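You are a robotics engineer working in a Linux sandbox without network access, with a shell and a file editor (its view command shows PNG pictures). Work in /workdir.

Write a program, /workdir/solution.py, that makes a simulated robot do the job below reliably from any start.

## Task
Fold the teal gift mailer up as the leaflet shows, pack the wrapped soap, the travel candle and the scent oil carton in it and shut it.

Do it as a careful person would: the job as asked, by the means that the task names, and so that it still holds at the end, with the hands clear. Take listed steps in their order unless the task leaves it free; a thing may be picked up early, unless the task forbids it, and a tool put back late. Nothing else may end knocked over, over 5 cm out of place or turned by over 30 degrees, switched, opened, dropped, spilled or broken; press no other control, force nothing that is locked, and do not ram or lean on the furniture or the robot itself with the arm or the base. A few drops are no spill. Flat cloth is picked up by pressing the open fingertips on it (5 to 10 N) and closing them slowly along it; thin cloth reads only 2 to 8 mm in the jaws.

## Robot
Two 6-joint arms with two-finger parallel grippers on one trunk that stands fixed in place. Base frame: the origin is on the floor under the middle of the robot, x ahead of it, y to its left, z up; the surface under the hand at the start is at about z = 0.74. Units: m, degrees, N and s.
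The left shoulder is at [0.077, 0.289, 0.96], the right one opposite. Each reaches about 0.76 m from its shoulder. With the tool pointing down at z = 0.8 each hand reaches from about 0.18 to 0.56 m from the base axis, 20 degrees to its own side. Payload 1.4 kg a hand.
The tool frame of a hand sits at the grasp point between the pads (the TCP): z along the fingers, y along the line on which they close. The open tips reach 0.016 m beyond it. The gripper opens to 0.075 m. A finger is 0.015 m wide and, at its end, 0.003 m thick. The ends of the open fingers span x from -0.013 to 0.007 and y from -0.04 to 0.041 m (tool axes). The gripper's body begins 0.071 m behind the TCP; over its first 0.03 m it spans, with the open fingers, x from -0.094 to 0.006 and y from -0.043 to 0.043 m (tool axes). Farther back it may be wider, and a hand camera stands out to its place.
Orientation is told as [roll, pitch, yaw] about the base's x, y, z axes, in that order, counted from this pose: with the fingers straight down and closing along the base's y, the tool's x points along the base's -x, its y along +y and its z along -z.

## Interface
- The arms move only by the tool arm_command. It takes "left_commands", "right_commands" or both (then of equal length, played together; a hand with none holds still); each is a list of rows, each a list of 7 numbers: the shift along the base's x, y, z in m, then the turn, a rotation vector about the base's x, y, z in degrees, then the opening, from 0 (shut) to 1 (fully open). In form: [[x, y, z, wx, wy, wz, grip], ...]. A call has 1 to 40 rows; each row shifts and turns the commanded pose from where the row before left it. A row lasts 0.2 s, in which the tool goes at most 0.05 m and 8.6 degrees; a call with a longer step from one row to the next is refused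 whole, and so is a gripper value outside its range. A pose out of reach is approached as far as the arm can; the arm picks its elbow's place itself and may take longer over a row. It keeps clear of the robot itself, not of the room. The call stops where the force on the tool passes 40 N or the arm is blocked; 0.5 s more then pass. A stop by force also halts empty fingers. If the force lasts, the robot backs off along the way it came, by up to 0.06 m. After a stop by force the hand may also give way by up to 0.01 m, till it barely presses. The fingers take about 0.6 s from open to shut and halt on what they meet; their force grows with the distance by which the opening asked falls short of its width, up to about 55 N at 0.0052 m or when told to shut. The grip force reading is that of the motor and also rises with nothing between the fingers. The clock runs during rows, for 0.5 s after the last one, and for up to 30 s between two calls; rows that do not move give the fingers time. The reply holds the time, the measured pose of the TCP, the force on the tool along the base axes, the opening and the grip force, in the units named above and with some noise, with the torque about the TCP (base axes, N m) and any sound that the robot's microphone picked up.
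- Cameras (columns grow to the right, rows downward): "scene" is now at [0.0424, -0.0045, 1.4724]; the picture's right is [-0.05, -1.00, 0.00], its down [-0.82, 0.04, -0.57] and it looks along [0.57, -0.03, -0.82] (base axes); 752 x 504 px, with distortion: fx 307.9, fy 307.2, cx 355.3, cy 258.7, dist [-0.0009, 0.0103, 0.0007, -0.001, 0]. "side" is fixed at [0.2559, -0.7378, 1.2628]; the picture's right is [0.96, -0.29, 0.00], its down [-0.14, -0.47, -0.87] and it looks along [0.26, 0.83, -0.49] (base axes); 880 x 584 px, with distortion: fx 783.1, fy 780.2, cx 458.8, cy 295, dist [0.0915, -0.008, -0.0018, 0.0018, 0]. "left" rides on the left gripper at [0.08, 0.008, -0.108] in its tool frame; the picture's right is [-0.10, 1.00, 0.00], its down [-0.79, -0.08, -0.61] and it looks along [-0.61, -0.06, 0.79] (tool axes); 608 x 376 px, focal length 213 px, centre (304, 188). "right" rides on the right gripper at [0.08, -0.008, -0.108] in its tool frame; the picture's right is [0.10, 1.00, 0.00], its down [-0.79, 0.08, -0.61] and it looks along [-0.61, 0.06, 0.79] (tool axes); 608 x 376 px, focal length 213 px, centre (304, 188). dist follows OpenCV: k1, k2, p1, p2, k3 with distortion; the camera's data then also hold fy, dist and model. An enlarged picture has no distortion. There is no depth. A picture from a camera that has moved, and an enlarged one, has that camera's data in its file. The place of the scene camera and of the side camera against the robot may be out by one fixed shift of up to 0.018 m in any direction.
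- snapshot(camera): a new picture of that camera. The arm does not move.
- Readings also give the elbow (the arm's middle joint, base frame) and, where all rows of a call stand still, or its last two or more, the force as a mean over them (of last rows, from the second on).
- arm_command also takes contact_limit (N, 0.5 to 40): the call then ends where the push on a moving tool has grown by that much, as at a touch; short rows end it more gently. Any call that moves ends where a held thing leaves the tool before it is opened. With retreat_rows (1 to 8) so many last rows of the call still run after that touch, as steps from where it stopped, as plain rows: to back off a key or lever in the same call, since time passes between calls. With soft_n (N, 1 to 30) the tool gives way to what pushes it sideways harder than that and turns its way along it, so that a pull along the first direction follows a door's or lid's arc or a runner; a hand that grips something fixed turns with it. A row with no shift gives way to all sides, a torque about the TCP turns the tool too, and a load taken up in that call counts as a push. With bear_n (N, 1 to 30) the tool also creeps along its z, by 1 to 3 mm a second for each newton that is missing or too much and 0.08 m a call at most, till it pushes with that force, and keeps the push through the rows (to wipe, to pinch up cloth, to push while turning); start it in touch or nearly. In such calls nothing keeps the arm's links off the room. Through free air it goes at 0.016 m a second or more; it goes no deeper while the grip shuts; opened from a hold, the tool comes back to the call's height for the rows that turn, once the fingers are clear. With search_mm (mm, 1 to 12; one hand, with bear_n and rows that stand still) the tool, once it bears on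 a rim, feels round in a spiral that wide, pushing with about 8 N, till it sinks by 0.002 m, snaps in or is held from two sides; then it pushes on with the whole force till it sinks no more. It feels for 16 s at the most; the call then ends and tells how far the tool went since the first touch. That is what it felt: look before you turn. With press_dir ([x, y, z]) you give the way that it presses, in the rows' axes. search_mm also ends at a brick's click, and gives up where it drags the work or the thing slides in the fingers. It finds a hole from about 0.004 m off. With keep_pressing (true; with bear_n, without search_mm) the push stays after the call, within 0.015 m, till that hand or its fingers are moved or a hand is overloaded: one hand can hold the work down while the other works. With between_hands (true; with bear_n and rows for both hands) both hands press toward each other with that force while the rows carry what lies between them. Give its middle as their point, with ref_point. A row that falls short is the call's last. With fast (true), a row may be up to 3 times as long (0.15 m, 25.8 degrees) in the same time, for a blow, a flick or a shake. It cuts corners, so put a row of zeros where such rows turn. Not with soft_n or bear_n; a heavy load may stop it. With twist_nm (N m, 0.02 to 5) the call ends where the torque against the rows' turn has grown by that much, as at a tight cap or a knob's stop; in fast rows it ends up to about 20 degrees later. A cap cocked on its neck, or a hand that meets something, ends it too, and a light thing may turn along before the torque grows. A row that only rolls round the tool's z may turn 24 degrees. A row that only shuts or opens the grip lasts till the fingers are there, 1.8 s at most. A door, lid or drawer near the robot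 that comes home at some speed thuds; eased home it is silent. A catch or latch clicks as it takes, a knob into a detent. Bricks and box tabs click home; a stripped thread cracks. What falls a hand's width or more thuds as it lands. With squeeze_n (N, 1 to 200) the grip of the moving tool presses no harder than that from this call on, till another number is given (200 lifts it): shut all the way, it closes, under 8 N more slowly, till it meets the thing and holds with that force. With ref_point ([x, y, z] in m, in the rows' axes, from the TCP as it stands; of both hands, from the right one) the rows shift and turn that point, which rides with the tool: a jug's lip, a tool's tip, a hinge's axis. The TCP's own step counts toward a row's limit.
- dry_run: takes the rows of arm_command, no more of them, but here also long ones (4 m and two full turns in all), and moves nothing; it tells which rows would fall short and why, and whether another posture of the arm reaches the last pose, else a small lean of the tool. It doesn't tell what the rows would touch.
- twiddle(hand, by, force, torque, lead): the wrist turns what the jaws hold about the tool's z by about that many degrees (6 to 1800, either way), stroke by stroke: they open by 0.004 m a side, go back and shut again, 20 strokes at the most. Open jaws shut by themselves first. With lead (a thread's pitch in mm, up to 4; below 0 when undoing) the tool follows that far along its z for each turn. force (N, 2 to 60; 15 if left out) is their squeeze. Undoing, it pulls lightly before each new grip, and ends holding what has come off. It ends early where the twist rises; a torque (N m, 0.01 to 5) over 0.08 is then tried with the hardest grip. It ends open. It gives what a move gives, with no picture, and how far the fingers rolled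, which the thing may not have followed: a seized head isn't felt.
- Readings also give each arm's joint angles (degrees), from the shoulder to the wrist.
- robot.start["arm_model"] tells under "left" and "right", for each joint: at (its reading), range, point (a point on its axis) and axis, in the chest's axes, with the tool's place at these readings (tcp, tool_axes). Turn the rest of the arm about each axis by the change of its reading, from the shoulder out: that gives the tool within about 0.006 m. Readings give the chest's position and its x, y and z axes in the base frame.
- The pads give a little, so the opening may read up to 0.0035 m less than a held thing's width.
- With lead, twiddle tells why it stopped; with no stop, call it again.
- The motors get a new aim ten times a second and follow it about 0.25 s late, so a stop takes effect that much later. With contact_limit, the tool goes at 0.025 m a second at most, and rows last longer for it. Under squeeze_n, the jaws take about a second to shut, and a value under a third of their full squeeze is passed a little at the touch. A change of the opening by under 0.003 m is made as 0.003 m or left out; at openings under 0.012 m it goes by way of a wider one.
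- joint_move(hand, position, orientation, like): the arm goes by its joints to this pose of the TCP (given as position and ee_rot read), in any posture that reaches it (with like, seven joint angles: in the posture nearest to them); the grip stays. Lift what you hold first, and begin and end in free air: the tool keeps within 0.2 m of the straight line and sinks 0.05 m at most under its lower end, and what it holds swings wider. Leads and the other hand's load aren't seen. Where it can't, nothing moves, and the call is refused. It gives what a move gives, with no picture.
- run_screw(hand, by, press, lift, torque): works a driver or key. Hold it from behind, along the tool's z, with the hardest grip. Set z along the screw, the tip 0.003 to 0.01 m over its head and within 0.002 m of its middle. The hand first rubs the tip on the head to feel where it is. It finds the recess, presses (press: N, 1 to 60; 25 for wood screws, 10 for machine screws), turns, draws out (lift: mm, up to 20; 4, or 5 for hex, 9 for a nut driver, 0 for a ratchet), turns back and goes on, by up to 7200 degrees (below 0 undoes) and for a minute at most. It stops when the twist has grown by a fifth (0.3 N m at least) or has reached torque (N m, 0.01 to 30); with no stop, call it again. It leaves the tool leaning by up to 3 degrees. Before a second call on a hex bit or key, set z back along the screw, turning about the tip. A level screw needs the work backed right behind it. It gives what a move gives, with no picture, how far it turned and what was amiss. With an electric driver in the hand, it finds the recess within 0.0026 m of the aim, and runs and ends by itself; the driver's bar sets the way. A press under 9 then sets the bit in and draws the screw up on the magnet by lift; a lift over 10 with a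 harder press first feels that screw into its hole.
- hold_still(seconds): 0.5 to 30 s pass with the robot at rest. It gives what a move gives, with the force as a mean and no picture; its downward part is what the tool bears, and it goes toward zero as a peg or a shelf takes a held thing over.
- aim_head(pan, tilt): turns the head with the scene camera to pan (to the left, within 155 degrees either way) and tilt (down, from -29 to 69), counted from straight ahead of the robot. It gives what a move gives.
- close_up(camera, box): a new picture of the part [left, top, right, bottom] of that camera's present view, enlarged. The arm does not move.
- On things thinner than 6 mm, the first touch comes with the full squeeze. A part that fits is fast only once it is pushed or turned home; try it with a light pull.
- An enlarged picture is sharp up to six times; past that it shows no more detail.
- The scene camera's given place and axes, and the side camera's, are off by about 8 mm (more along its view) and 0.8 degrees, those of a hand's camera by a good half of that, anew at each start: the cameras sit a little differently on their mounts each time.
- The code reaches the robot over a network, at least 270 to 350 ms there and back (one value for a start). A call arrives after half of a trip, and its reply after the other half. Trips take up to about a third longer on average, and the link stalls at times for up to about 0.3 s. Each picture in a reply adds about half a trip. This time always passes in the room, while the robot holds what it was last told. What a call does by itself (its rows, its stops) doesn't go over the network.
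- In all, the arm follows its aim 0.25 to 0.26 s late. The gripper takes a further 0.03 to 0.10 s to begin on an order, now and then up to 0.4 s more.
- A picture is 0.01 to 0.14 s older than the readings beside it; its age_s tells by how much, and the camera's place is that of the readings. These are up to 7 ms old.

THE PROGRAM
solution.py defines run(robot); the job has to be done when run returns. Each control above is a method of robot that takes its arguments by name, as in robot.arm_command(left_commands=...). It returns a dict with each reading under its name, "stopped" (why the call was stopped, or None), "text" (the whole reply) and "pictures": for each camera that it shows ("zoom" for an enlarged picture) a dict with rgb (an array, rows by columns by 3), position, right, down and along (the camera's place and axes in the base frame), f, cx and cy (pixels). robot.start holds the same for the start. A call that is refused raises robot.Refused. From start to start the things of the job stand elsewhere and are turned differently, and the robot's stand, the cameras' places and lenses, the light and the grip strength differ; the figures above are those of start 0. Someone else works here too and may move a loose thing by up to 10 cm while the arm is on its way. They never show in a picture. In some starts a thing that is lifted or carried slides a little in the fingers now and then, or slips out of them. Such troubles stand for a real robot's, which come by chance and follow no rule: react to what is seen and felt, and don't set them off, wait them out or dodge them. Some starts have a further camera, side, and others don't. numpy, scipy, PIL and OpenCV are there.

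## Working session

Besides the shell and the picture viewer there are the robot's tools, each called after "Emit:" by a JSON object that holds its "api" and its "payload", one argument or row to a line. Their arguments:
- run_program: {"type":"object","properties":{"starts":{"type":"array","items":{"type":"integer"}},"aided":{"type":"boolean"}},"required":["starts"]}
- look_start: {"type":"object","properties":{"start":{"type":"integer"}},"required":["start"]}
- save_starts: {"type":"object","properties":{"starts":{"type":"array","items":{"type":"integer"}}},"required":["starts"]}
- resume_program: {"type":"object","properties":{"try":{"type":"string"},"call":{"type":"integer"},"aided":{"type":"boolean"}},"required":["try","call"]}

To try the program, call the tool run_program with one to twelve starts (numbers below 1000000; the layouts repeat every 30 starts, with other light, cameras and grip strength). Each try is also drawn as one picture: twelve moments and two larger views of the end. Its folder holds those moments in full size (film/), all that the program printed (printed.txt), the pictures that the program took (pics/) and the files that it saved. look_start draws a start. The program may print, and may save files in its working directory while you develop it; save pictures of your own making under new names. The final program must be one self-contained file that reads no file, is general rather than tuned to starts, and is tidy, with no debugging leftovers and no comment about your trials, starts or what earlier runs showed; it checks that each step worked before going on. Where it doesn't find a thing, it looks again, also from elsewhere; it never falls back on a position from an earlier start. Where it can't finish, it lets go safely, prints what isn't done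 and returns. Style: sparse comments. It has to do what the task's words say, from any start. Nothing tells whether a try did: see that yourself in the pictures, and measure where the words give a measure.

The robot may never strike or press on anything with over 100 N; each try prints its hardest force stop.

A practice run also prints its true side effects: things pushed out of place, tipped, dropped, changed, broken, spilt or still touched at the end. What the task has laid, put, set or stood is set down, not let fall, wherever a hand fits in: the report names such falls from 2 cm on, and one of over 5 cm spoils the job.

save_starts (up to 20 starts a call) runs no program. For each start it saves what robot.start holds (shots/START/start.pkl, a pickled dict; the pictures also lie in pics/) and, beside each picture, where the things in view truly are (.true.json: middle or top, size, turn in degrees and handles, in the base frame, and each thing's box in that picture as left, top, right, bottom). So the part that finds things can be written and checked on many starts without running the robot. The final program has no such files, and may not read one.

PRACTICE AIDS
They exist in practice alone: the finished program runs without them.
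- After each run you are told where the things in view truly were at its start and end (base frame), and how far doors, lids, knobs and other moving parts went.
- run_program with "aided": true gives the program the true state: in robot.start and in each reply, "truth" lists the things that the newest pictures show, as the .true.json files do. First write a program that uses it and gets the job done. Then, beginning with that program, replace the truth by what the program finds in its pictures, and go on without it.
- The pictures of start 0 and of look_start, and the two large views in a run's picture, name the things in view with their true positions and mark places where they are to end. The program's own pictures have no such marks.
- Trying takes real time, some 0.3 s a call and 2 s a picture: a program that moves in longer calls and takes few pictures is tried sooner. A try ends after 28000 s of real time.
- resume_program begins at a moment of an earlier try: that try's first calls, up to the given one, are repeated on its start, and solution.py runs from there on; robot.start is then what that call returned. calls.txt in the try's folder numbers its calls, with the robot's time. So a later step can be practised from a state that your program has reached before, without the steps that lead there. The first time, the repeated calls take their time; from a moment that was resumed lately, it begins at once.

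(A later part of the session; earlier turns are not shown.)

```bash
cd /workdir && ls && wc -l src/*.py && cat src/j.py
```

```text
__pycache__
an1.py
arm1.py
arm2.py
arm3.py
cam.py
camfit.pkl
ed.py
fin.sh
geo1.py
geo2.py
geo3.py
grid.pkl
last.sh
lay.py
mk.sh
mock.py
mont.py
off.py
p.sh
pics
r.sh
runs
s.py
shots
solution.py
src
src_ctx10
src_ctx11
src_ctx5
src_ctx9
start0
t1.py
t10.py
t11.py
t12.py
t13.py
t14.py
t15.py
t16.py
t16b.py
t17.py
t18.py
t19.py
t2.py
t20.py
t21.py
t22.py
t23.py
t3.py
t4.py
t5.py
t6.py
t7.py
t8.py
t9.py
t_cal.py
tg.py
tips1.py
tl.py
top.py
tst.py
tv.py
vl.py
    66 src/a.py
   234 src/b.py
    77 src/base0.py
   124 src/c.py
   268 src/d.py
   137 src/dev.py
    70 src/e.py
   188 src/f.py
   208 src/g.py
   302 src/h.py
   225 src/i.py
   165 src/j.py
   117 src/k.py
    46 src/kin0.py
  2227 total
# ---------------------------------------------------------------- shutting

# How the hand stands (swing toward the robot, rise over the table) at each angle of a wing.
WING_STROKE = [(0, 32, 32), (35, 55, 34), (62, 70, 33), (90, 62, 32), (120, 55, 30), (160, 55, 28)]
# The angles of the lid and the tuck flap on the way down.
TUCKING = [(53, 120), (59, 120), (65, 118), (70, 113)]


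class Closer(Packer):
    catching = ()  # the wings that may have kept the lid from going down
    lid_down = False  # a fingertip has felt the lid lie on the box

    def steady_box(self, side, force=16):
        """A fingertip bears on the narrow top of a side wall, out of the lid's way."""
        m, hands, spot = self.mailer, self.hands, vec(-12, 90 * side, 57)
        way = pressing(m.at(*spot), self.stance(side, [(back, 30 * side) for back in (28, 36)], spot[:2], force + 2, 57))
        self.travel(side, way.but(10 * EZ))
        aim = way
        for _ in range(5):
            hands.move({side: [aim.but(6 * EZ), aim.but(-3 * EZ)]}, step=6, rest=1)
            off = (hands.tip(side) - way.tip) @ m.way(0, 1, 0)
            tr(self, f'landed {off:.1f}', side)  # dev
            if abs(off) < 2:
                break
            aim = aim.but(m.way(0, -0.8 * off, 0))
        hands.move({side: [aim.but(force=-share * force * EZ) for share in (0.35, 0.7, 1)]}, rest=1)
        tr(self, 'bearing', side)  # dev
        if hands.tip(side)[2] < way.tip[2] - 7:
            raise Halted('the finger is not on the wall')

    def at_wing(self, side, angle, rest, clear=0.0):
        """A finger behind a wing: at first its side takes the wing's edge, later its tip pushes on."""
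        name, (angles, *leans) = ('wing', side), np.array(WING_STROKE).T
        toward, rise = (np.interp(angle, angles, lean) for lean in leans)
        m, overlap = self.mailer, np.interp(angle, (0, 70, 120, 160), (11, 8, 9, 12))
        shape = m.folded({name: angle, 'lid': m.angles['lid'] + np.interp(angle, (0, 70, 100, 160), (0, 2, 0, -8))})
        return behind(shape, name, (160, (128.3 - overlap) * side), m.rot @ slant(side, toward, rise),
                      moment(name, angle, rest) / np.interp(angle, (50, 75, 130), (48, 35, 45)), 0,
                      clear + overlap * np.tan(np.radians(max(0, toward - angle))))

    def fold_wing(self, side, peak=178):
        m, rest = self.mailer, self.mailer.angles['wing', side]
        self.steady_box(-side)
        start = self.at_wing(side, rest - 8, rest, clear=10)
        self.travel(side, start.but(m.way(0, 55 * side, 25)), height=130)
        self.hands.move({side: start}, step=20)
        if self.follow(side, [self.at_wing(side, a, rest) for a in np.arange(peak, rest + 5, -20)[::-1]], 2.5) > 16:
            raise Halted('the wing does not go round')
        tr(self, 'peak', side, -side, fresh=True)  # dev
        ways = [self.at_wing(side, angle, 100, clear) for angle, clear in ((150, 0), (125, 0), (100, 3), (80, 10))]
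        self.hands.move({side: ways + [ways[-1].but(m.way(-20, 70 * side, 30))]}, step=10)
        self.withdraw(-side)
        m.angles['wing', side], self.catching = 97, [s for s in self.catching if s != side]

    def best_hand(self, asides, ways):
        """The hand, and its lean to its own side, that get through ways(lean) most easily."""
        return max(((side, side * aside) for side in SIDES for aside in asides),
                   key=lambda option: min(*map(self.hands.arms[option[0]].margin, ways(option[1])), 20 - abs(option[1]) / 6))

    def on_tuck(self, lid, angle, aside, gap=0.0, push=0.0):
        """Jaws astride the tuck flap, come from its free edge."""
        m, side = self.mailer, np.sign(aside)
        axes, shift = m.folded({'lid': lid, 'tuck': angle}).frames()['tuck']
        rot = axes @ turn(EY, 90) @ posture(0, aside, -90 * side)
        return Way(axes @ vec(226.3, 25 * side, CARD / 2) + shift, rot, gap,
                   m.way((push + moment('lid', -lid, 0)) / 104, 0, 0), m.way(0, -push, 0))

    def fold_tuck(self, peak=112, back=-28):
        """Crease the tuck flap, bending the lid back as far as the wrist needs it."""
        m, hands, lid, rest = self.mailer, self.hands, self.mailer.angles['lid'], self.mailer.angles['tuck']
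        side, aside = self.best_hand((30, 42, 54), lambda a: [self.on_tuck(lid, rest, a), self.on_tuck(back, peak, a, push=160)])
        after = max(rest, rest_after(peak))
        self.steady_box(-side)
        around = self.on_tuck(lid, rest, aside, gap=60)
        self.travel(side, around.but(m.way(0, 85 * side, 5)), height=150)
        hands.move({side: around}, step=15)
        hands.move({side: self.on_tuck(lid, rest, aside)}, squeeze_n=30, rest=5)
        tr(self, f'astride {hands.gap(side):.1f}', side, -side, fresh=True)  # dev
        if not 1 < hands.gap(side) < 6:
            raise Halted('the tuck flap is not in the jaws')
        for b, a in np.linspace((lid, rest), (back, peak), 6)[1:]:
            hands.move({side: self.on_tuck(b, a, aside, push=moment('tuck', a, rest))}, step=12)
        tr(self, f'tuck {hands.gap(side):.1f}', side, fresh=True)  # dev
        hands.move({side: [self.on_tuck(b, a, aside, push=moment('tuck', a, after))
                           for b, a in np.linspace((back, peak), (-14, after), 4)]}, step=12)
        around = self.on_tuck(-14, after, aside, gap=40)
        hands.move({side: [around] * 3 + [around.but(m.way(0, 100 * side, 5))]}, step=15, squeeze_n=200)
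        self.withdraw(-side)
        m.angles.update(lid=-10, tuck=after)

    def fork(self, name, lid, tuck, point, lean, gap, push=0.0, draw=0.0):
        """The left hand with its jaws along X: the near fingertip on the tuck flap, or the far one on the lid."""
        m = self.mailer
        rot = m.rot @ turn(EY, -lean) @ posture(0, 42, -90)
        way = behind(m.folded({'back': 90, 'lid': lid, 'tuck': tuck}), name, (point, -22), rot, push, draw)
        middle = (gap / 2 + 1.5) * rot[:, 1] * (1 if name == 'tuck' else -1)
        return way.but(middle, gap=gap, moment=np.cross(way.force, middle))

    def crease_lid(self, peak=80):
        """Bend the lid well down with the tuck flap still outside. It comes back half way, and is pliant from then on."""
        m, rest = self.mailer, self.mailer.angles['lid']
        self.steady_box(RIGHT, 21)

        def at(lid, rest=rest):
            return self.fork('lid', lid, 0, 190, 6, 0, moment('lid', lid, rest) / 72)

        self.travel(LEFT, at(rest - 16).but(m.way(0, 150, 0)), height=130)
        self.hands.move({LEFT: at(rest - 16)}, step=20)
        if self.follow(LEFT, [at(lid) for lid in np.arange(peak, rest + 4, -14)[::-1]], 3, 0.07) > 16:
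            self.catching = SIDES
            raise Halted('the lid does not go down')
        self.hands.move({LEFT: [at(lid, 45) for lid in (65, 50, 35, 25)] + [at(25).but(70 * EZ, force=0 * EZ)]}, step=15)
        self.withdraw(RIGHT)
        m.angles['lid'] = 43

    def on_tuck_face(self, lid, tuck):
        """A fingertip bends the tuck flap in and draws the lid down by it."""
        angles, reach = self.mailer.angles, 35
        push = moment('tuck', tuck, angles['tuck']) / reach
        pull = (moment('lid', lid, angles['lid']) - push * (104 * cos(tuck) + reach)) / (104 * sin(tuck))
        return self.fork('tuck', lid, tuck, 212.3 + reach, np.interp(tuck, (60, 110), (20, 33)),
                         np.interp(lid + tuck, (110, 170, 183), (62, 48, 44)), push, -pull)

    def on_lid(self, lid, force=0.0):
        return self.fork('lid', lid, 0, 178, np.interp(lid, (71, 77), (24, 6)), np.interp(lid, (71, 77), (43, 64)), force)

    def press_home(self):
        m, hands = self.mailer, self.hands
        hands.move({LEFT: [self.on_lid(91, force) for force in (8, 13, 18)]}, step=8, rest=1)
        tr(self, f'pressed {hands.tip(LEFT)[2] - self.on_lid(91).tip[2]:.1f}', LEFT, RIGHT, fresh=True)  # dev
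        self.lid_down = hands.tip(LEFT)[2] < self.on_lid(84).tip[2]
        self.lift_off(LEFT, height=70)
        m.angles.update(lid=90, tuck=88)

    def tuck_in(self):
        """Bring the lid down with the tuck flap bent in, so that it passes inside the front wall."""
        m, first, rest = self.mailer, self.mailer.angles['lid'] + self.mailer.angles['back'] - 90, self.mailer.angles['tuck']
        self.steady_box(RIGHT, 21)
        start = self.on_tuck_face(first, rest).but(force=0 * EZ)
        self.travel(LEFT, start.but(14 * EZ), height=170)
        steps = [(min(first + 4, 48), tuck) for tuck in np.arange(118, rest + 4, -14)[::-1]]
        if self.follow(LEFT, [self.on_tuck_face(*step) for step in steps + TUCKING], 3, 0.06) > 16:
            raise Halted('the tuck flap does not follow')
        for lid, force in ((71, 4), (74, 5), (77, 6)):
            self.hands.move({LEFT: self.on_lid(lid, force)}, step=6, rest=1)
            tr(self, f'over {lid}', LEFT, RIGHT, fresh=True)  # dev
        self.press_home()
        self.withdraw(RIGHT)

    def press_lid(self):
        self.travel(LEFT, self.on_lid(80).but(35 * EZ), height=150)
        self.press_home()

    def look_at_lid(self):
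        """From above, a shut lid has the outline of a half open one, so the right hand looks at it from aside."""
        m = self.mailer
        poses = [m.rot @ slant(RIGHT, toward, rise) for rise in (26, 34) for toward in (35, 20, 50)]
        self.travel(RIGHT, self.easiest(RIGHT, [Way(m.at(0, 0, 60) - rot @ vec(-20, 0, 210), rot, FULL_GAP)
                                                for rot in poses], lambda way: [way]), height=150)
        view = self.hand_view(RIGHT)
        self.park(RIGHT)
        dev_keep(self, view, m, m, ['lid', 'tuck'])  # dev
        m.angles['lid'], m.angles['tuck'] = read_lid(m, view)
        say('  lid', m.angles['lid'], m.angles['tuck'])  # dev
```

```bash
cd /workdir && cat src/g.py
```

```text
# ---------------------------------------------------------------- handling the card


def jut(rot, direction):
    """How far the end of a finger stands out from its middle in a direction."""
    x, y, z = direction @ rot
    return max(6.2 * x, -4.5 * x) + 1.3 * (1 - z)


def pressing(point, rot, force=0.0):
    return Way(point + jut(rot, -EZ) * EZ, rot, 0, -force * EZ)


def behind(mailer, name, point, rot, push=0.0, draw=0.0, clear=0.0):
    """A fingertip on the outside of a panel, pushing it in and toward its crease."""
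    (axes, shift), outward = mailer.frames()[name], PANELS[name].outward
    normal = axes[:, 2]
    return Way(axes @ vec(*point, 0) + shift - (jut(rot, normal) + clear) * normal, rot, 0,
               push * normal - draw * axes @ outward)


def moment(name, angle, rest):
    """Roughly what it takes, in N mm, to bend a crease from its rest to an angle."""
    kind = name if isinstance(name, str) else name[0]
    limit = {'front': 230, 'back': 230, 'lid': 170, 'tuck': 160, 'front ear': 50, 'back ear': 50}.get(kind, 105)
    return limit * np.clip((angle - rest) / max(12, 0.7 * rest), 0, 1)


def rest_after(peak):
    """The angle to which a crease springs back."""
    return max(0.0, 0.6 * (peak - 16))


def first_fit(options, margin):
    """The first option with a good margin of reach, or else the best one."""
    best = (-np.inf, None)
    for option in options:
        best = max(best, (margin(option), option), key=lambda pair: pair[0])
        if best[0] > 6:
            break
    if best[0] < 2: say('   posture', best[1] if isinstance(best[1], tuple) else '', best[0])  # dev
    return best[1]


class Handler(Station):
    untouched = False  # nothing has been folded since the last look

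    def easiest(self, side, options, ways):
        return first_fit(options, lambda option: min(map(self.hands.arms[side].margin, ways(option))))

    def stance(self, side, postures, point, force=0.0, height=CARD):
        """Tool axes with which a fingertip can bear on a point of the mailer."""
        m = self.mailer
        return m.rot @ posture(*self.easiest(
            side, postures, lambda p: [pressing(m.at(*point, height), m.rot @ posture(*p), force)]))

    def travel(self, side, way, height=90):
        """Go to a waypoint by way of a safe height."""
        tip, rot = self.hands.pose(side)
        level = max(TABLE + height, min(tip[2], way.tip[2]))
        self.hands.move({side: [Way((*tip[:2], max(level, tip[2])), rot, self.hands.gaps[side]),
                                way.but(max(0, level - way.tip[2]) * EZ), way]}, rest=2)
        self.hands.trim(side)
        if self.untouched:
            self.confirm()

    def press(self, spots, force):
        """Set fingertips on the card and bear down: spots gives a point and tool axes for each hand."""
        for side, (point, rot) in spots.items():
            self.travel(side, pressing(point + 8 * EZ, rot))
        self.hands.move({s: [pressing(p - 2 * EZ, rot)] * 2 + [pressing(p, rot, force)]
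                         for s, (p, rot) in spots.items()}, step=8)

    def hold(self, side, point, postures, force, height=CARD):
        self.press({side: (self.mailer.at(*point, height), self.stance(side, postures, point, force, height))}, force)

    def lift_off(self, *sides, height=30):
        ways = {s: Way(*self.hands.pose(s), self.hands.gaps[s]) for s in sides}
        self.hands.move({s: [way, way.but(height * EZ)] for s, way in ways.items()})

    def pry(self, side, name, edge, span, rot, top):
        """Bend a flat flap up with one hand: one finger bears on the card behind the crease, the
        other takes the flap by its cut edge, and the hand rocks over the first."""
        hands, panel = self.hands, PANELS[name]
        out, axis = self.mailer.rot @ panel.outward, self.mailer.rot @ panel.axis
        pivot = self.mailer.at(*edge, CARD + jut(rot, -EZ)) - span * out

        def rocked(angle, lift, gap, inner=0.0, outer=0.0):
            half = turn(axis, angle) @ out * (gap / 2 + 1)
            return Way(pivot + half + lift * EZ, turn(axis, angle) @ rot, gap,
                       -(inner + outer) * EZ, (inner - outer) * np.cross(half, EZ))

        wide = span + 5
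        self.travel(side, rocked(-2.3, 6, wide))
        hands.move({side: [rocked(-2.3, -2, wide)] * 2 + [rocked(-2.3, 0, wide, 22, 5)]}, step=6)
        hands.move({side: rocked(-2.3, 0, span - 1, 22, 5).but(gap=0)}, squeeze_n=12, rest=7)
        tr(self, f'pinched {hands.gap(side):.1f}', side)  # dev
        hands.move({side: [rocked(a, 0, span - 1, 25, -min(3, a / 4)).but(gap=0) for a in np.linspace(0, top, 8)]})
        tr(self, f'rocked {hands.gap(side):.1f}', side)  # dev
        hands.move({side: [rocked(top, 0, span - 1, 12).but(gap=span + 12)] * 2 + [
            rocked(top / 2, 0, span + 12, 4), rocked(top / 2, 50, span + 12)]}, squeeze_n=200)

    def sweep(self, side, path, angles, most=4.0):
        """Follow path(angle, extra push) through the angles, pushing harder where the fingertip falls behind."""
        extra, self.untouched = 0.0, False
        for start, end in zip(angles, angles[1:]):
            steps = np.linspace(start, end, 4)[1:]
            for _ in range(3):
                self.hands.move({side: [path(a, extra) for a in steps]}, step=12)
                way = path(end, 0.0)
                lag = (way.tip - self.hands.tip(side)) @ unit(path(end, 1.0).force - way.force)
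                extra, steps = np.clip(extra + 0.15 * lag, 0, most), [end]
                trace(self, f'  a{end:.0f} extra {extra:.1f}', side, way)  # dev
                if lag < 5:
                    break

    def follow(self, side, ways, most, gain=0.11):
        """Take the fingertip through the waypoints, with more force where it is held back. Returns its last lag."""
        hands, extra, self.untouched = self.hands, np.zeros(3), False
        for way in ways:
            for _ in range(3):
                hands.move({side: way.but(force=way.force + extra)}, step=10)
                lag = way.tip - hands.tip(side)
                extra = np.clip(extra + gain * lag, -most, most)
                trace(self, f'  gap {way.gap:.0f} extra {extra @ self.mailer.rot}', side, way)  # dev
                if np.linalg.norm(lag) < 5.5:
                    break
            if np.linalg.norm(lag) > 16:
                break
        return np.linalg.norm(lag)

    def on_wall(self, side, place, lean, down=0.0):
        """Jaws shut on the top of a side wall."""
        m = Mailer(place)
        return Way(m.at(-12, 90 * side, 39), m.rot @ posture(lean), 0, -down * EZ)

    def grip_wall(self, side, down, *places):
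        """Take the box by a side wall, in a way that also suits these other places."""
        place = self.mailer.place
        lean = self.easiest(side, (33, 39, 44), lambda b: [self.on_wall(side, p, b, down) for p in (place, *places)])
        way = self.on_wall(side, place, lean)
        self.travel(side, way.but(38 * EZ, gap=30), height=110)
        self.hands.move({side: way.but(gap=30)}, step=15, rest=1)
        self.hands.move({side: way}, squeeze_n=25, rest=5)
        if not 6 < self.hands.gap(side) < 12:
            raise Halted('the wall is not in the jaws')
        self.hands.move({side: self.on_wall(side, place, lean, down)}, step=8)
        return lean

    def let_go_wall(self, side):
        way = Way(*self.hands.pose(side), 28)
        self.hands.move({side: [way.but(gap=0), way, way, way.but(-45 * way.rot[:, 2]), way.but(
            -45 * way.rot[:, 2] + 50 * EZ)]}, step=20, squeeze_n=200)

    def slide_box(self, route):
        """Slide the box along a list of places, held by a side wall."""
        side = max(SIDES, key=lambda s: min(self.hands.arms[s].margin(self.on_wall(s, p, 36))
                                            for p in (route[0], route[-1])))
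        lean = self.grip_wall(side, 1.0, route[-1])
        self.hands.move({side: [self.on_wall(side, p, lean, 1.0) for p in route]}, step=15, rest=2)
        self.let_go_wall(side)
        self.mailer.place = route[-1].copy()

    def slide_blank(self, route, force=6):
        """Slide the unfolded mailer along a list of places, with a fingertip on each side panel."""
        def ways(side, lean, places):
            rot = posture(lean[0], side * lean[1], side * lean[2])
            return [pressing(Mailer(place).at(-10, 118 * side, CARD), rot, force) for place in places]

        leans = ((10, 15, 0), (15, 30, -45), (25, 38, -45), (0, 15, -60), (-12, 15, -80), (-22, 10, -80))
        paths = {s: ways(s, self.easiest(s, leans, lambda lean: ways(s, lean, route[::2] + route[-1:])), route)
                 for s in SIDES}
        self.press({s: (self.mailer.at(-10, 118 * s, CARD), path[0].rot) for s, path in paths.items()}, force)
        self.hands.move({s: [b.but(force=b.force + (0.42 * force + 2) * unit(b.tip - a.tip)) for a, b in zip(path, path[1:])]
                         for s, path in paths.items()}, step=15, rest=1)
        self.lift_off(*SIDES)
        self.mailer.place = route[-1].copy()

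    def route(self, ideal, room, slack=1.5):
        """A way over the bare table to the best place for the work, or None if the mailer lies well enough.
        Each row of ideal gives a y, and the x and heading that suit the arms there."""
        m, table = self.mailer, self.table
        foot = m.local(m.surface())
        foot = foot[foot[:, 2] < 65]
        shift, (ys, xs, headings) = np.mean([arm.shift for arm in self.hands.arms.values()], 0), np.array(ideal).T

        def clearance(place):
            return table.clearance(foot @ turn(EZ, place[2]).T + place)

        def cost(place):
            x, y = place[:2] - shift[:2]
            overhang = max(0, table.edge + 95 - place[0])
            return (((x - np.interp(y, ys, xs)) / 22) ** 2 + ((place[2] - np.interp(y, ys, headings)) / 4.5) ** 2
                    + ((y - ys[0]) / 60) ** 2 + (overhang / 8) ** 2)

        now = clearance(m.place)
        places = np.mgrid[340:500:8, 20:360:8, -6:26:2].reshape(3, -1).T.astype(float)
        for goal in sorted(places, key=cost):
            if cost(m.place) + max(0, 0.6 * room - now) / 4 < 1.15 * cost(goal) + slack:
                return None
            for detour in (0, 40, 80, 130) if clearance(goal) >= room else ():
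                stops = [m.place, m.place + detour * EY, goal + detour * EY, goal]
                route = [m.place] + [p for a, b in zip(stops, stops[1:]) for p in np.linspace(
                    a, b, int(np.ceil(np.linalg.norm((b - a) * [1, 1, 3]) / 25)) + 1)[1:]]
                if min(map(clearance, route)) >= min(now - 3, 8):
                    return route
        return None
```

```bash
cd /workdir && cat src/a.py src/b.py src/c.py src/k.py
```

```text
"""Fold the gift mailer, pack the three goods and shut it.

Lengths are in mm, angles in degrees, forces in N. The mailer's own frame has its origin on
the table under the middle of the base, X toward the lid and Y to the left.
"""
import copy
import re
from collections import Counter

import cv2
import numpy as np
from scipy.ndimage import map_coordinates
from scipy.optimize import lsq_linear
from scipy.spatial.transform import Rotation

TABLE = 740.0
LEFT, RIGHT = 1, -1
SIDES = (LEFT, RIGHT)
NAME = {LEFT: 'left', RIGHT: 'right'}
EX, EY, EZ = np.eye(3)
DOWN = np.diag([-1.0, 1.0, -1.0])


class GiveUp(Exception):
    """The job cannot be carried on."""


class Halted(Exception):
    """A step did not go as planned and has to be begun again."""


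def vec(*values):
    return np.array(values, float)


def sin(angle):
    return np.sin(np.radians(angle))


def cos(angle):
    return np.cos(np.radians(angle))


def unit(v):
    return np.asarray(v, float) / np.linalg.norm(v)


def wrap(angle, period=360):
    return (angle + period / 2) % period - period / 2


def turn(axis, angle):
    """Rotation matrix about a unit axis."""
    x, y, z = axis
    k = np.array([[0, -z, y], [z, 0, -x], [-y, x, 0]])
    return np.eye(3) + sin(angle) * k + (1 - cos(angle)) * k @ k


def from_rotvec(v):
    return Rotation.from_rotvec(v, degrees=True).as_matrix()


def to_rotvec(rot):
    return Rotation.from_matrix(rot).as_rotvec(degrees=True)


# ---------------------------------------------------------------- arms

JOINTS = [0, 1, 3, 4, 5, 6]
STIFFNESS = np.radians([80e3, 80e3, 80e3, 10e3, 10e3, 10e3])  # N mm per degree
FRICTION = vec(400, 600, 600, 80, 80, 80)  # N mm
GIVE = 0.08  # how much the links yield under load, as a share of what the motors show
STRAIGHT_ELBOW = 30
TIP = vec(-2.5, 0, 16)  # middle of the fingers' end, in the tool frame
FULL_GAP = 75.0
# Boxes round the gripper's body, the wrist, the camera's stalk and the camera, from the fingertip in tool axes.
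BULK = np.array([[(-94, -43, -115), (10, 43, -72)], [(-80, -38, -270), (-4, 38, -115)],
                 [(9, -10, -140), (80, 10, -112)], [(74, -24, -160), (115, 24, -120)]])


class Arm:
    """Kinematics of one arm: as the motors read it, and as it truly stands."""

    def __init__(self, start, side):
        model = start['arm_model'][NAME[side]]
        chest = np.array(start['chest position'])
        self.side = side
        self.zero = np.array(model['at'])[JOINTS]
        self.range = np.array(model['range'])[JOINTS]
        self.limits = np.maximum(self.range.T + [[2], [-2]], vec(-180, -180, STRAIGHT_ELBOW, -180, -180, -180))
        self.points = 1e3 * (np.array(model['point'])[JOINTS] + chest)
        self.axes = [unit(a) for a in np.array(model['axis'])[JOINTS]]
        self.tcp = 1e3 * (np.array(model['tcp']) + chest)
        self.tool = Rotation.from_matrix(np.array(model['tool_axes']).T).as_matrix()
        self.offsets, self.shift = np.zeros(6), np.zeros(3)
        self.lens_turn, self.lens_shift = np.zeros(3), np.zeros(3)

    def read(self, q):
        """Fingertip, tool axes, Jacobian (per degree) and joint places for these joint angles."""
        rot, move, axes, points = np.eye(3), np.zeros(3), [], []
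        for axis, point, angle in zip(self.axes, self.points, q - self.zero):
            axes.append(rot @ axis)
            points.append(rot @ point + move)
            step = turn(axis, angle)
            move = move + rot @ (point - step @ point)
            rot = rot @ step
        axes, points = np.array(axes), np.array(points)
        tip = rot @ (self.tcp + self.tool @ TIP) + move
        jacobian = np.vstack([np.radians(np.cross(axes, tip - points).T), axes.T])
        return tip, rot @ self.tool, jacobian, points

    def true(self, q):
        tip, rot, jacobian, points = self.read(q + self.offsets)
        return tip + self.shift, rot, jacobian, points + self.shift

    def solve(self, model, tip, rot, q, limits=None):
        """Joint angles for a pose. Where they would pass their limits, the hand leans to keep its tip in place."""
        low, high = self.range.T if limits is None else limits
        q = np.clip(q, low, high)
        for _ in range(30):
            at, axes, jacobian, _ = model(q)
            turns = vec(0.3, 0.15, 0.3)[:, None] * rot.T
            jacobian = np.vstack([jacobian[:3], turns @ jacobian[3:], 0.02 * np.eye(6)])
            error = np.r_[tip - at, turns @ to_rotvec(rot @ axes.T), np.zeros(6)]
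            step = np.linalg.lstsq(jacobian, error, rcond=None)[0]
            if (q + step < low).any() or (q + step > high).any():
                step = lsq_linear(jacobian, error, (low - q, high - q), method='bvls').x
            q = q + step * min(1, 25 / (abs(step).max() + 1e-9))
            if abs(step).max() < 0.01:
                break
        return q

    def guess(self, tip):
        out = tip - self.points[0]
        swing = -self.side * np.degrees(np.arctan2(out[1], out[0]))
        return vec(swing, 35, 90, 40, 90, swing)

    def nearest(self, tip, rot):
        return self.read(self.solve(self.read, tip, rot, self.guess(tip), self.limits))[:2]

    def yielding(self, q, way):
        jacobian = self.true(q)[2]
        return (1 + GIVE) * (np.degrees(jacobian[:3].T) @ way.force + jacobian[3:].T @ way.moment) / STIFFNESS

    def aim(self, way):
        """The joint angles at a waypoint, and those to command so that the hand exerts its load there."""
        q = self.solve(self.true, way.tip, way.rot, self.guess(way.tip), self.limits)
        q = self.solve(self.true, way.tip, way.rot, q, self.limits - self.yielding(q, way))
        return q, np.clip(q + self.yielding(q, way), *self.limits)

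    def margin(self, way, obstacles=np.zeros((1, 3))):
        """How comfortably a waypoint is reached, roughly in degrees; negative if it is not."""
        q, told = self.aim(way)
        tip, rot, _, _ = self.true(q)
        miss = np.linalg.norm(np.r_[tip - way.tip, to_rotvec(rot @ way.rot.T)])
        near = ((obstacles - tip) @ rot)[:, None]
        room = np.maximum(BULK[:, 0] - near, near - BULK[:, 1]).max(2).min()
        tip, rot, _, points = self.read(told)
        body = [tip + rot @ p for p in ([105, 0, -140], [-42, 0, -110], [-42, 0, -210])] + [points[3]]
        slab = min(max(p[0] - 140, p[2] - 880) - r for p, r in zip(body, (25, 65, 40, 45)))
        pole = min(np.hypot(*p[:2]) for p in body) - 130
        return min(abs(told - self.limits).min() - miss, slab / 2, pole / 2, room / 1.5)


class Way:
    """A waypoint: true fingertip place, tool axes, finger gap, and the load to exert there."""

    def __init__(self, tip, rot, gap=0.0, force=(0, 0, 0), moment=(0, 0, 0)):
        self.tip, self.rot, self.gap = np.array(tip, float), rot, gap
        self.force, self.moment = np.array(force, float), np.array(moment, float)

    def but(self, shift=0.0, **changes):
        return Way(**{**vars(self), 'tip': self.tip + shift, **changes})


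def difference(start, end):
    """The shift of the TCP and the turn that lead from one pose to another."""
    return np.r_[end[0] - start[0] - (end[1] - start[1]) @ TIP, to_rotvec(end[1] @ start[1].T)]


def between(start, end, share):
    return start[0] + share * (end[0] - start[0]), from_rotvec(share * to_rotvec(end[1] @ start[1].T)) @ start[1]


class Hands:
    """Moves both hands by true poses, and keeps track of what the robot was told."""

    carrying, clicks = False, 0

    def __init__(self, robot):
        self.robot = robot
        self.state = dict(robot.start)
        self.arms = {s: Arm(robot.start, s) for s in SIDES}
        self.told = {s: self.reading(s) for s in SIDES}
        self.gaps = {s: self.gap(s) for s in SIDES}
        self.trims = {s: 1 for s in SIDES}
        self.goals = {}

    def note(self, reply):
        self.state.update(reply)
        self.clicks += str(reply.get('heard')).count('click')
        return reply

    def reading(self, side):
        rot = Rotation.from_euler('xyz', self.state[NAME[side] + '_ee_rot'], degrees=True).as_matrix() @ DOWN
        return 1e3 * np.array(self.state[NAME[side] + '_position']) + rot @ TIP, rot

    def gap(self, side):
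        return min(FULL_GAP, 1e3 * self.state[NAME[side] + '_finger_gap'])

    def joints(self, side):
        arm = self.arms[side]
        return arm.solve(arm.read, *self.reading(side), np.array(self.state[NAME[side] + '_joint angles'])[JOINTS])

    def lag(self, side):
        arm, q = self.arms[side], self.joints(side)
        return q, arm.solve(arm.read, *self.told[side], q) - q

    def pose(self, side):
        q, lag = self.lag(side)
        return self.arms[side].true(q - GIVE * lag)[:2]

    def tip(self, side):
        return self.pose(side)[0]

    def force(self, side):
        """What the fingertip exerts, from how far the soft joints lag behind their aim."""
        q, lag = self.lag(side)
        lever = np.degrees(self.arms[side].true(q)[2][:3].T)
        return np.linalg.lstsq(lever / FRICTION[:, None], STIFFNESS * lag / FRICTION, rcond=None)[0]

    def rows(self, paths, step):
        """The commanded poses and gaps, row by row, each with the number of its waypoint."""
        def longest(pairs, step, angle):
            steps = np.array([difference(a, b) for a, b in pairs]).reshape(-1, 2, 3)
            return (np.linalg.norm(steps, axis=2) / [step, angle]).max()

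        rows, poses = [], dict(self.told)
        for leg in range(max(map(len, paths.values()))):
            ways = {s: path[min(leg, len(path) - 1)] for s, path in paths.items()}
            ends = {s: self.arms[s].read(self.arms[s].aim(way)[1])[:2] for s, way in ways.items()}
            least = int(longest([(poses[s], ends[s]) for s in paths], step, 8)) + 1
            for count in range(least, 4 * least + 4):
                lines = {s: [poses[s]] + [self.arms[s].nearest(*between(poses[s], ends[s], k / count))
                                          for k in range(1, count)] + [ends[s]] for s in paths}
                if longest([pair for line in lines.values() for pair in zip(line, line[1:])], 49, 8.5) < 1:
                    break
            else:
                raise Halted('there is no smooth way')
            rows += [(leg, {s: (lines[s][k + 1], np.clip(ways[s].gap, 0, FULL_GAP)) for s in paths}) for k in range(count)]
            poses.update(ends)
        return rows

    def play(self, rows, **options):
        """One call of the robot. Returns how many rows were done, and why it ended early if it did."""
        sides, commands = list(rows[0][1]), {}
        poses = {s: [self.told[s]] + [row[s][0] for _, row in rows] for s in sides}
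        for s in sides:
            commands[NAME[s] + '_commands'] = [
                [*(difference(a, b) / [1e3, 1e3, 1e3, 1, 1, 1]).tolist(), float(row[s][1] / FULL_GAP)]
                for a, b, (_, row) in zip(poses[s], poses[s][1:], rows)]
        idle = {s: self.reading(s) for s in SIDES if s not in sides}
        try:
            reply = self.note(self.robot.arm_command(**commands, **options))
        except self.robot.Refused as why:
            raise Halted(f'refused: {why}')
        short = {s: why for s in sides for key, why in reply.items() if key.startswith(NAME[s] + ' hand out of reach')}
        trouble = reply['stopped'] or ' '.join(short.values())
        numbers = re.findall(r'row (\d+)', trouble)
        done = min([int(n) for n in numbers] + [len(rows)])
        for s in sides:
            self.told[s], self.gaps[s] = rows[done - 1][1][s]
        for s, why in short.items():
            length = np.linalg.norm(difference(*poses[s][done - 1:done + 1])[:3])
            lack = 1e3 * float((re.findall(r'short by ([\d.]+) m', why) or [0])[0])
            self.told[s], self.trims[s] = between(*poses[s][done - 1:done + 1], max(0, 1 - lack / (length + 0.1))), 0
        for s in SIDES if reply['stopped'] else ():
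            self.told[s], self.trims[s] = idle.get(s) or self.reading(s), 0
        return done, trouble

    def move(self, paths, step=35.0, rest=0, **options):
        """Play a path (or one waypoint) for each hand named."""
        paths = {s: p if isinstance(p, list) else [p] for s, p in paths.items()}
        self.goals.update({s: path[-1] for s, path in paths.items()})
        rows = self.rows(paths, step)
        rows += rows[-1:] * rest
        for first in range(0, len(rows), 40):
            done, trouble = self.play(rows[first:first + 40], **options)
            if 'left the tool' in trouble and not self.carrying:
                # Card sliding out of open jaws stops the call and takes the load off both hands.
                leg = rows[first + done - 1][0]
                return self.move({s: paths.get(s, [])[leg:] or self.goals[s] for s in self.goals}, step, rest, **options)
            if trouble:
                raise Halted(trouble)

    def trim(self, side):
        """With the hand at rest in free air, correct the record of what it was told."""
        self.trims[side] += 1
        self.told[side] = between(self.told[side], self.reading(side), max(1 / self.trims[side], 0.1))

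# ---------------------------------------------------------------- the mailer

CARD = 2.5
ROLL = {'outer': 90, 'top': 80, 'inner': 100}  # the creases of a finished side wall
MOST = {'front': 108, 'back': 108, 'lid': 92, 'tuck': 90}  # how far creases can stand when left alone


class Panel:
    """A rigid piece of the blank. Its outline is given flat, and it folds up about its crease."""

    def __init__(self, parent, crease, outward, outline, creased, holes=()):
        self.parent = parent
        self.crease = vec(*crease, CARD / 2)
        self.outward = vec(*outward, 0)
        self.axis = np.cross(self.outward, EZ)
        outline = np.array(outline, float)
        hull = cv2.convexHull(outline.astype('float32'))[:, 0].astype(float)
        sides = np.roll(hull, -1, 0) - hull
        self.normals = sides[:, ::-1] * [1, -1] / np.linalg.norm(sides, axis=1)[:, None]
        self.limits = (self.normals * hull).sum(1)
        self.outline = np.c_[outline, np.full(len(outline), CARD / 2)]
        marks = []
        for loop, sign in [(outline, 1)] + [(np.array(h, float), -1) for h in holes]:
            sign *= np.sign(cv2.contourArea(loop.astype('float32'), True))
            for i, (a, b) in enumerate(zip(loop, np.roll(loop, -1, 0))):
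                length = np.linalg.norm(b - a)
                normal = sign * (b - a)[::-1] * [1, -1] / length
                count = int(length / 5) if length > 6 else 0
                cut = loop is not outline or i not in creased
                marks += [[*(a + (b - a) * (k + 0.5) / count), CARD / 2, *normal, 0, cut] for k in range(count)]
        self.marks = np.array(marks).reshape(-1, 7)
        self.spread = np.vstack([k * self.marks[::2, :3] + (1 - k) * self.outline.mean(0) for k in (1, 0.65, 0.3)])


def both_halves(half):
    return half + [(x, -y) for x, y in half[::-1]]


def make_panels():
    slots = [[(a * 17, b * 84.7), (a * 39.7, b * 84.7), (a * 39.7, b * 89.4), (a * 17, b * 89.4)]
             for a in (1, -1) for b in (1, -1)]
    panels = {
        'base': Panel(None, (0, 0), (1, 0), both_halves([(-54.1, 93.3), (54.1, 93.3)]), range(4), slots),
        'front': Panel('base', (-54.1, 0), (-1, 0), both_halves(
            [(-54.1, 91.1), (-108.7, 91.1), (-108.7, 10.8), (-103.3, 9.4), (-98.6, 3.5)]), (0, 8, 9)),
        'back': Panel('base', (54.1, 0), (1, 0), both_halves([(54.1, 91.1), (109.3, 91.1)]), range(4)),
        'lid': Panel('back', (108.7, 0), (1, 0), both_halves([(107.7, 83), (213.5, 83)]), range(4)),
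        'tuck': Panel('lid', (212.3, 0), (1, 0), both_halves(
            [(212.3, 77.6), (239, 77.6), (248, 75.8), (255.3, 71), (260, 63.7), (261.8, 55)]), (11,))}
    ear = [(57.3, 89.8), (57.3, 136.3), (61, 140.2), (91.2, 140.2), (105.3, 115), (107, 89.8)]
    for side in SIDES:
        for name, parent, crease, outline, creased in (
                ('front ear', 'front', 89.8, [(-x, y) for x, y in ear], (5,)),
                ('back ear', 'back', 89.8, ear, (5,)),
                ('outer', 'base', 93.3, [(55.3, 93.3), (55.3, 149.5), (-55.3, 149.5), (-55.3, 93.3)], (1, 3)),
                ('top', ('outer', side), 148.2, [(51, 147.1), (51, 156.3), (-51, 156.3), (-51, 147.1)], (1, 3)),
                ('inner', ('top', side), 155.1, [
                    (51, 155.1), (48.4, 208.8), (38.5, 208.8), (17.5, 208.8), (-17.5, 208.8), (-38.5, 208.8),
                    (-48.4, 208.8), (-51, 155.1)], (2, 4, 7)),
                ('wing', 'lid', 81.7, [
                    (111.3, 81.7), (112.5, 90), (116, 97), (121.5, 104.5), (130, 112.5), (141.5, 120),
                    (155.3, 128.3), (190.6, 128.3), (206.7, 81.7)], (8,))):
            panels[name, side] = Panel(
                parent, (0, side * crease), (0, side), [(x, side * y) for x, y in outline], creased)
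    return panels


PANELS = make_panels()


class Mailer:
    """Where the mailer lies (x, y, heading) and how far each crease is folded."""

    def __init__(self, place, angles=None):
        self.place = np.array(place, float)
        self.angles = dict(angles or {name: 0.0 for name in PANELS})

    def folded(self, changes):
        return Mailer(self.place, {**self.angles, **changes})

    @property
    def rot(self):
        return turn(EZ, self.place[2])

    def at(self, *point):
        return vec(*self.place[:2], TABLE) + self.rot @ vec(*point)

    def way(self, *direction):
        return self.rot @ vec(*direction)

    def local(self, point):
        return (point - self.at(0, 0, 0)) @ self.rot

    def frames(self):
        """For each panel, the rotation and shift that take its flat outline into the room."""
        frames = {'base': (self.rot, self.at(0, 0, 0))}
        for name, panel in PANELS.items():
            if panel.parent:
                rot, shift = frames[panel.parent]
                fold = turn(panel.axis, self.angles[name])
                frames[name] = rot @ fold, shift + rot @ (panel.crease - fold @ panel.crease)
        return frames

    def corners(self):
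        return [PANELS[name].outline @ rot.T + shift for name, (rot, shift) in self.frames().items()]

    def surface(self):
        return np.vstack([PANELS[name].spread @ rot.T + shift for name, (rot, shift) in self.frames().items()])

    def exposed(self):
        """The panels whose edges are not covered by others."""
        covered = [(ear, s) for s in SIDES if self.rolled(s) > 250 for ear in ('front ear', 'back ear')]
        return [name for name in PANELS if name not in covered + ['base'] * bool(self.angles['front'] > 60)]

    def rolled(self, side):
        """The angle of a side's inner wall against the table."""
        return sum(self.angles[name, side] for name in ROLL)


def carried_by(name):
    """A panel and all that hangs on it."""
    return [name] + [n for child, p in PANELS.items() if p.parent == name for n in carried_by(child)]


# ---------------------------------------------------------------- the job

# Places that suit the arms: y, then x and heading.
FOLDING_PLACES = [(90, 413, 5), (150, 415, 7), (200, 408, 11), (240, 397, 14), (280, 388, 18)]
LAST_WALL_PLACES = [(90, 424, 2), (200, 424, 5)]
PACKING_PLACES = [(40, 415, 0), (200, 420, 4)]


class Job(Closer):
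    def folding_steps(self):
        m, angles = self.mailer, self.mailer.angles
        for side in (RIGHT, LEFT):
            if self.tabs[side] == 1:
                yield 2, None, self.seat_side, side
        if all(self.tabs.values()):
            return
        places = LAST_WALL_PLACES if self.tabs[RIGHT] else FOLDING_PLACES
        if self.route(places, 16):
            yield 4, None, self.slide, places, 16
        for side in SIDES:
            if not self.tabs[side] and m.rolled(side) < (6 if side in self.pried else 22):
                yield 6, 'a side wall does not come up', self.pry_side, side
        if angles['front'] < (17 if angles['back'] < 25 else 13):
            yield 5, 'the front wall does not come up', self.pry_front
        if angles['back'] < 25:
            yield 4, 'the back wall does not come up', self.raise_back
        for name, fold in (('front', self.fold_front), ('back', self.fold_back)):
            if angles[name] < 68:
                yield 4, f'the {name} wall does not stay up', fold
        for side in (RIGHT, LEFT):
            if self.tabs[side]:
                continue
            if m.rolled(side) > 250:
                yield 3, 'a side wall does not lock', self.seat_side, side
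            least = min(angles['front ear', side], angles['back ear', side])
            if least < 82 and angles['outer', side] < 20:
                yield (2, None, self.fold_ears, side) if least > 70 else (5, 'an ear does not stay in', self.fold_ears, side)
            if min(angles['front'], angles['back']) < 81 and side == RIGHT:
                yield 2, None, self.square_walls
            yield 5, 'a side wall does not lock', self.roll_side, side

    def packing_steps(self):
        if self.route(PACKING_PLACES, 45):
            yield 2, None, self.slide, PACKING_PLACES, 45
        self.find_goods()
        shoulder = self.hands.arms[RIGHT].points[0]
        for good in sorted(self.goods, key=lambda g: (not g.round, np.linalg.norm(g.foot - shoulder))):
            if not self.packed(good):
                yield 7, f'the {good.name} is not in the box', self.pack, good

    def closing_steps(self):
        angles = self.mailer.angles
        if angles['lid'] > 20:
            self.look_at_lid()
        if angles['lid'] < 28:
            if angles['lid'] < 12 and self.route(PACKING_PLACES, 45, slack=5):
                yield 3, None, self.slide, PACKING_PLACES, 45
            if angles['tuck'] < 44:
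                yield 3, None, self.fold_tuck
            for side in (RIGHT, LEFT):
                if angles['wing', side] < 86 or side in self.catching:
                    yield 5, 'a wing does not stay in' if angles['wing', side] < 75 else None, self.fold_wing, side
            yield 4, None, self.crease_lid
        if angles['lid'] < 68:
            yield 5, 'the lid does not shut', self.tuck_in
        if angles['lid'] < 80 or not self.lid_down:
            yield 3, 'the lid does not stay shut', self.press_lid

    def slide(self, ideal, room):
        route = self.route(ideal, room)
        say('   route', route[0], route[-1], len(route))  # dev
        if self.mailer.rolled(RIGHT) > 250:
            self.slide_box(route)
        else:
            self.slide_blank(route)

    def work(self, steps):
        """Do the first step that is wanted and has tries left, look, and go on till none is wanted.
        A step is its number of tries, what is wrong if they fail (None if it can be left), and what to call."""
        tries = Counter()
        for _ in range(80):
            before, self.untouched = self.mailer.folded({}), True
            try:
                for most, fault, action, *args in steps():
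                    key = action.__name__, repr(args)
                    if tries[key] < most:
                        break
                    if fault:
                        raise GiveUp(fault)
                else:
                    return
                tries[key] += 1
                dev_step(self, key, tries[key])  # dev
                action(*args)
                self.park(*SIDES)
            except Halted as why:
                say('   HALTED', why)  # dev
                self.get_clear()
            self.look(before)
        raise GiveUp('the work does not get on')


def run(robot):
    robot = Counted(robot)  # dev
    job = Job(robot)
    left = [('folded', job.folding_steps), ('packed', job.packing_steps), ('shut', job.closing_steps)]
    try:
        job.calibrate()
        job.look(job.mailer)
        while left:
            job.work(left[0][1])
            left.pop(0)
        print('The mailer is folded, packed and shut.')
    except (GiveUp, robot.Refused) as why:
        job.get_clear()
        print(f"Not done: the mailer is not {', not '.join(name for name, _ in left)} ({why}).")
    dev_end(job)  # dev
```

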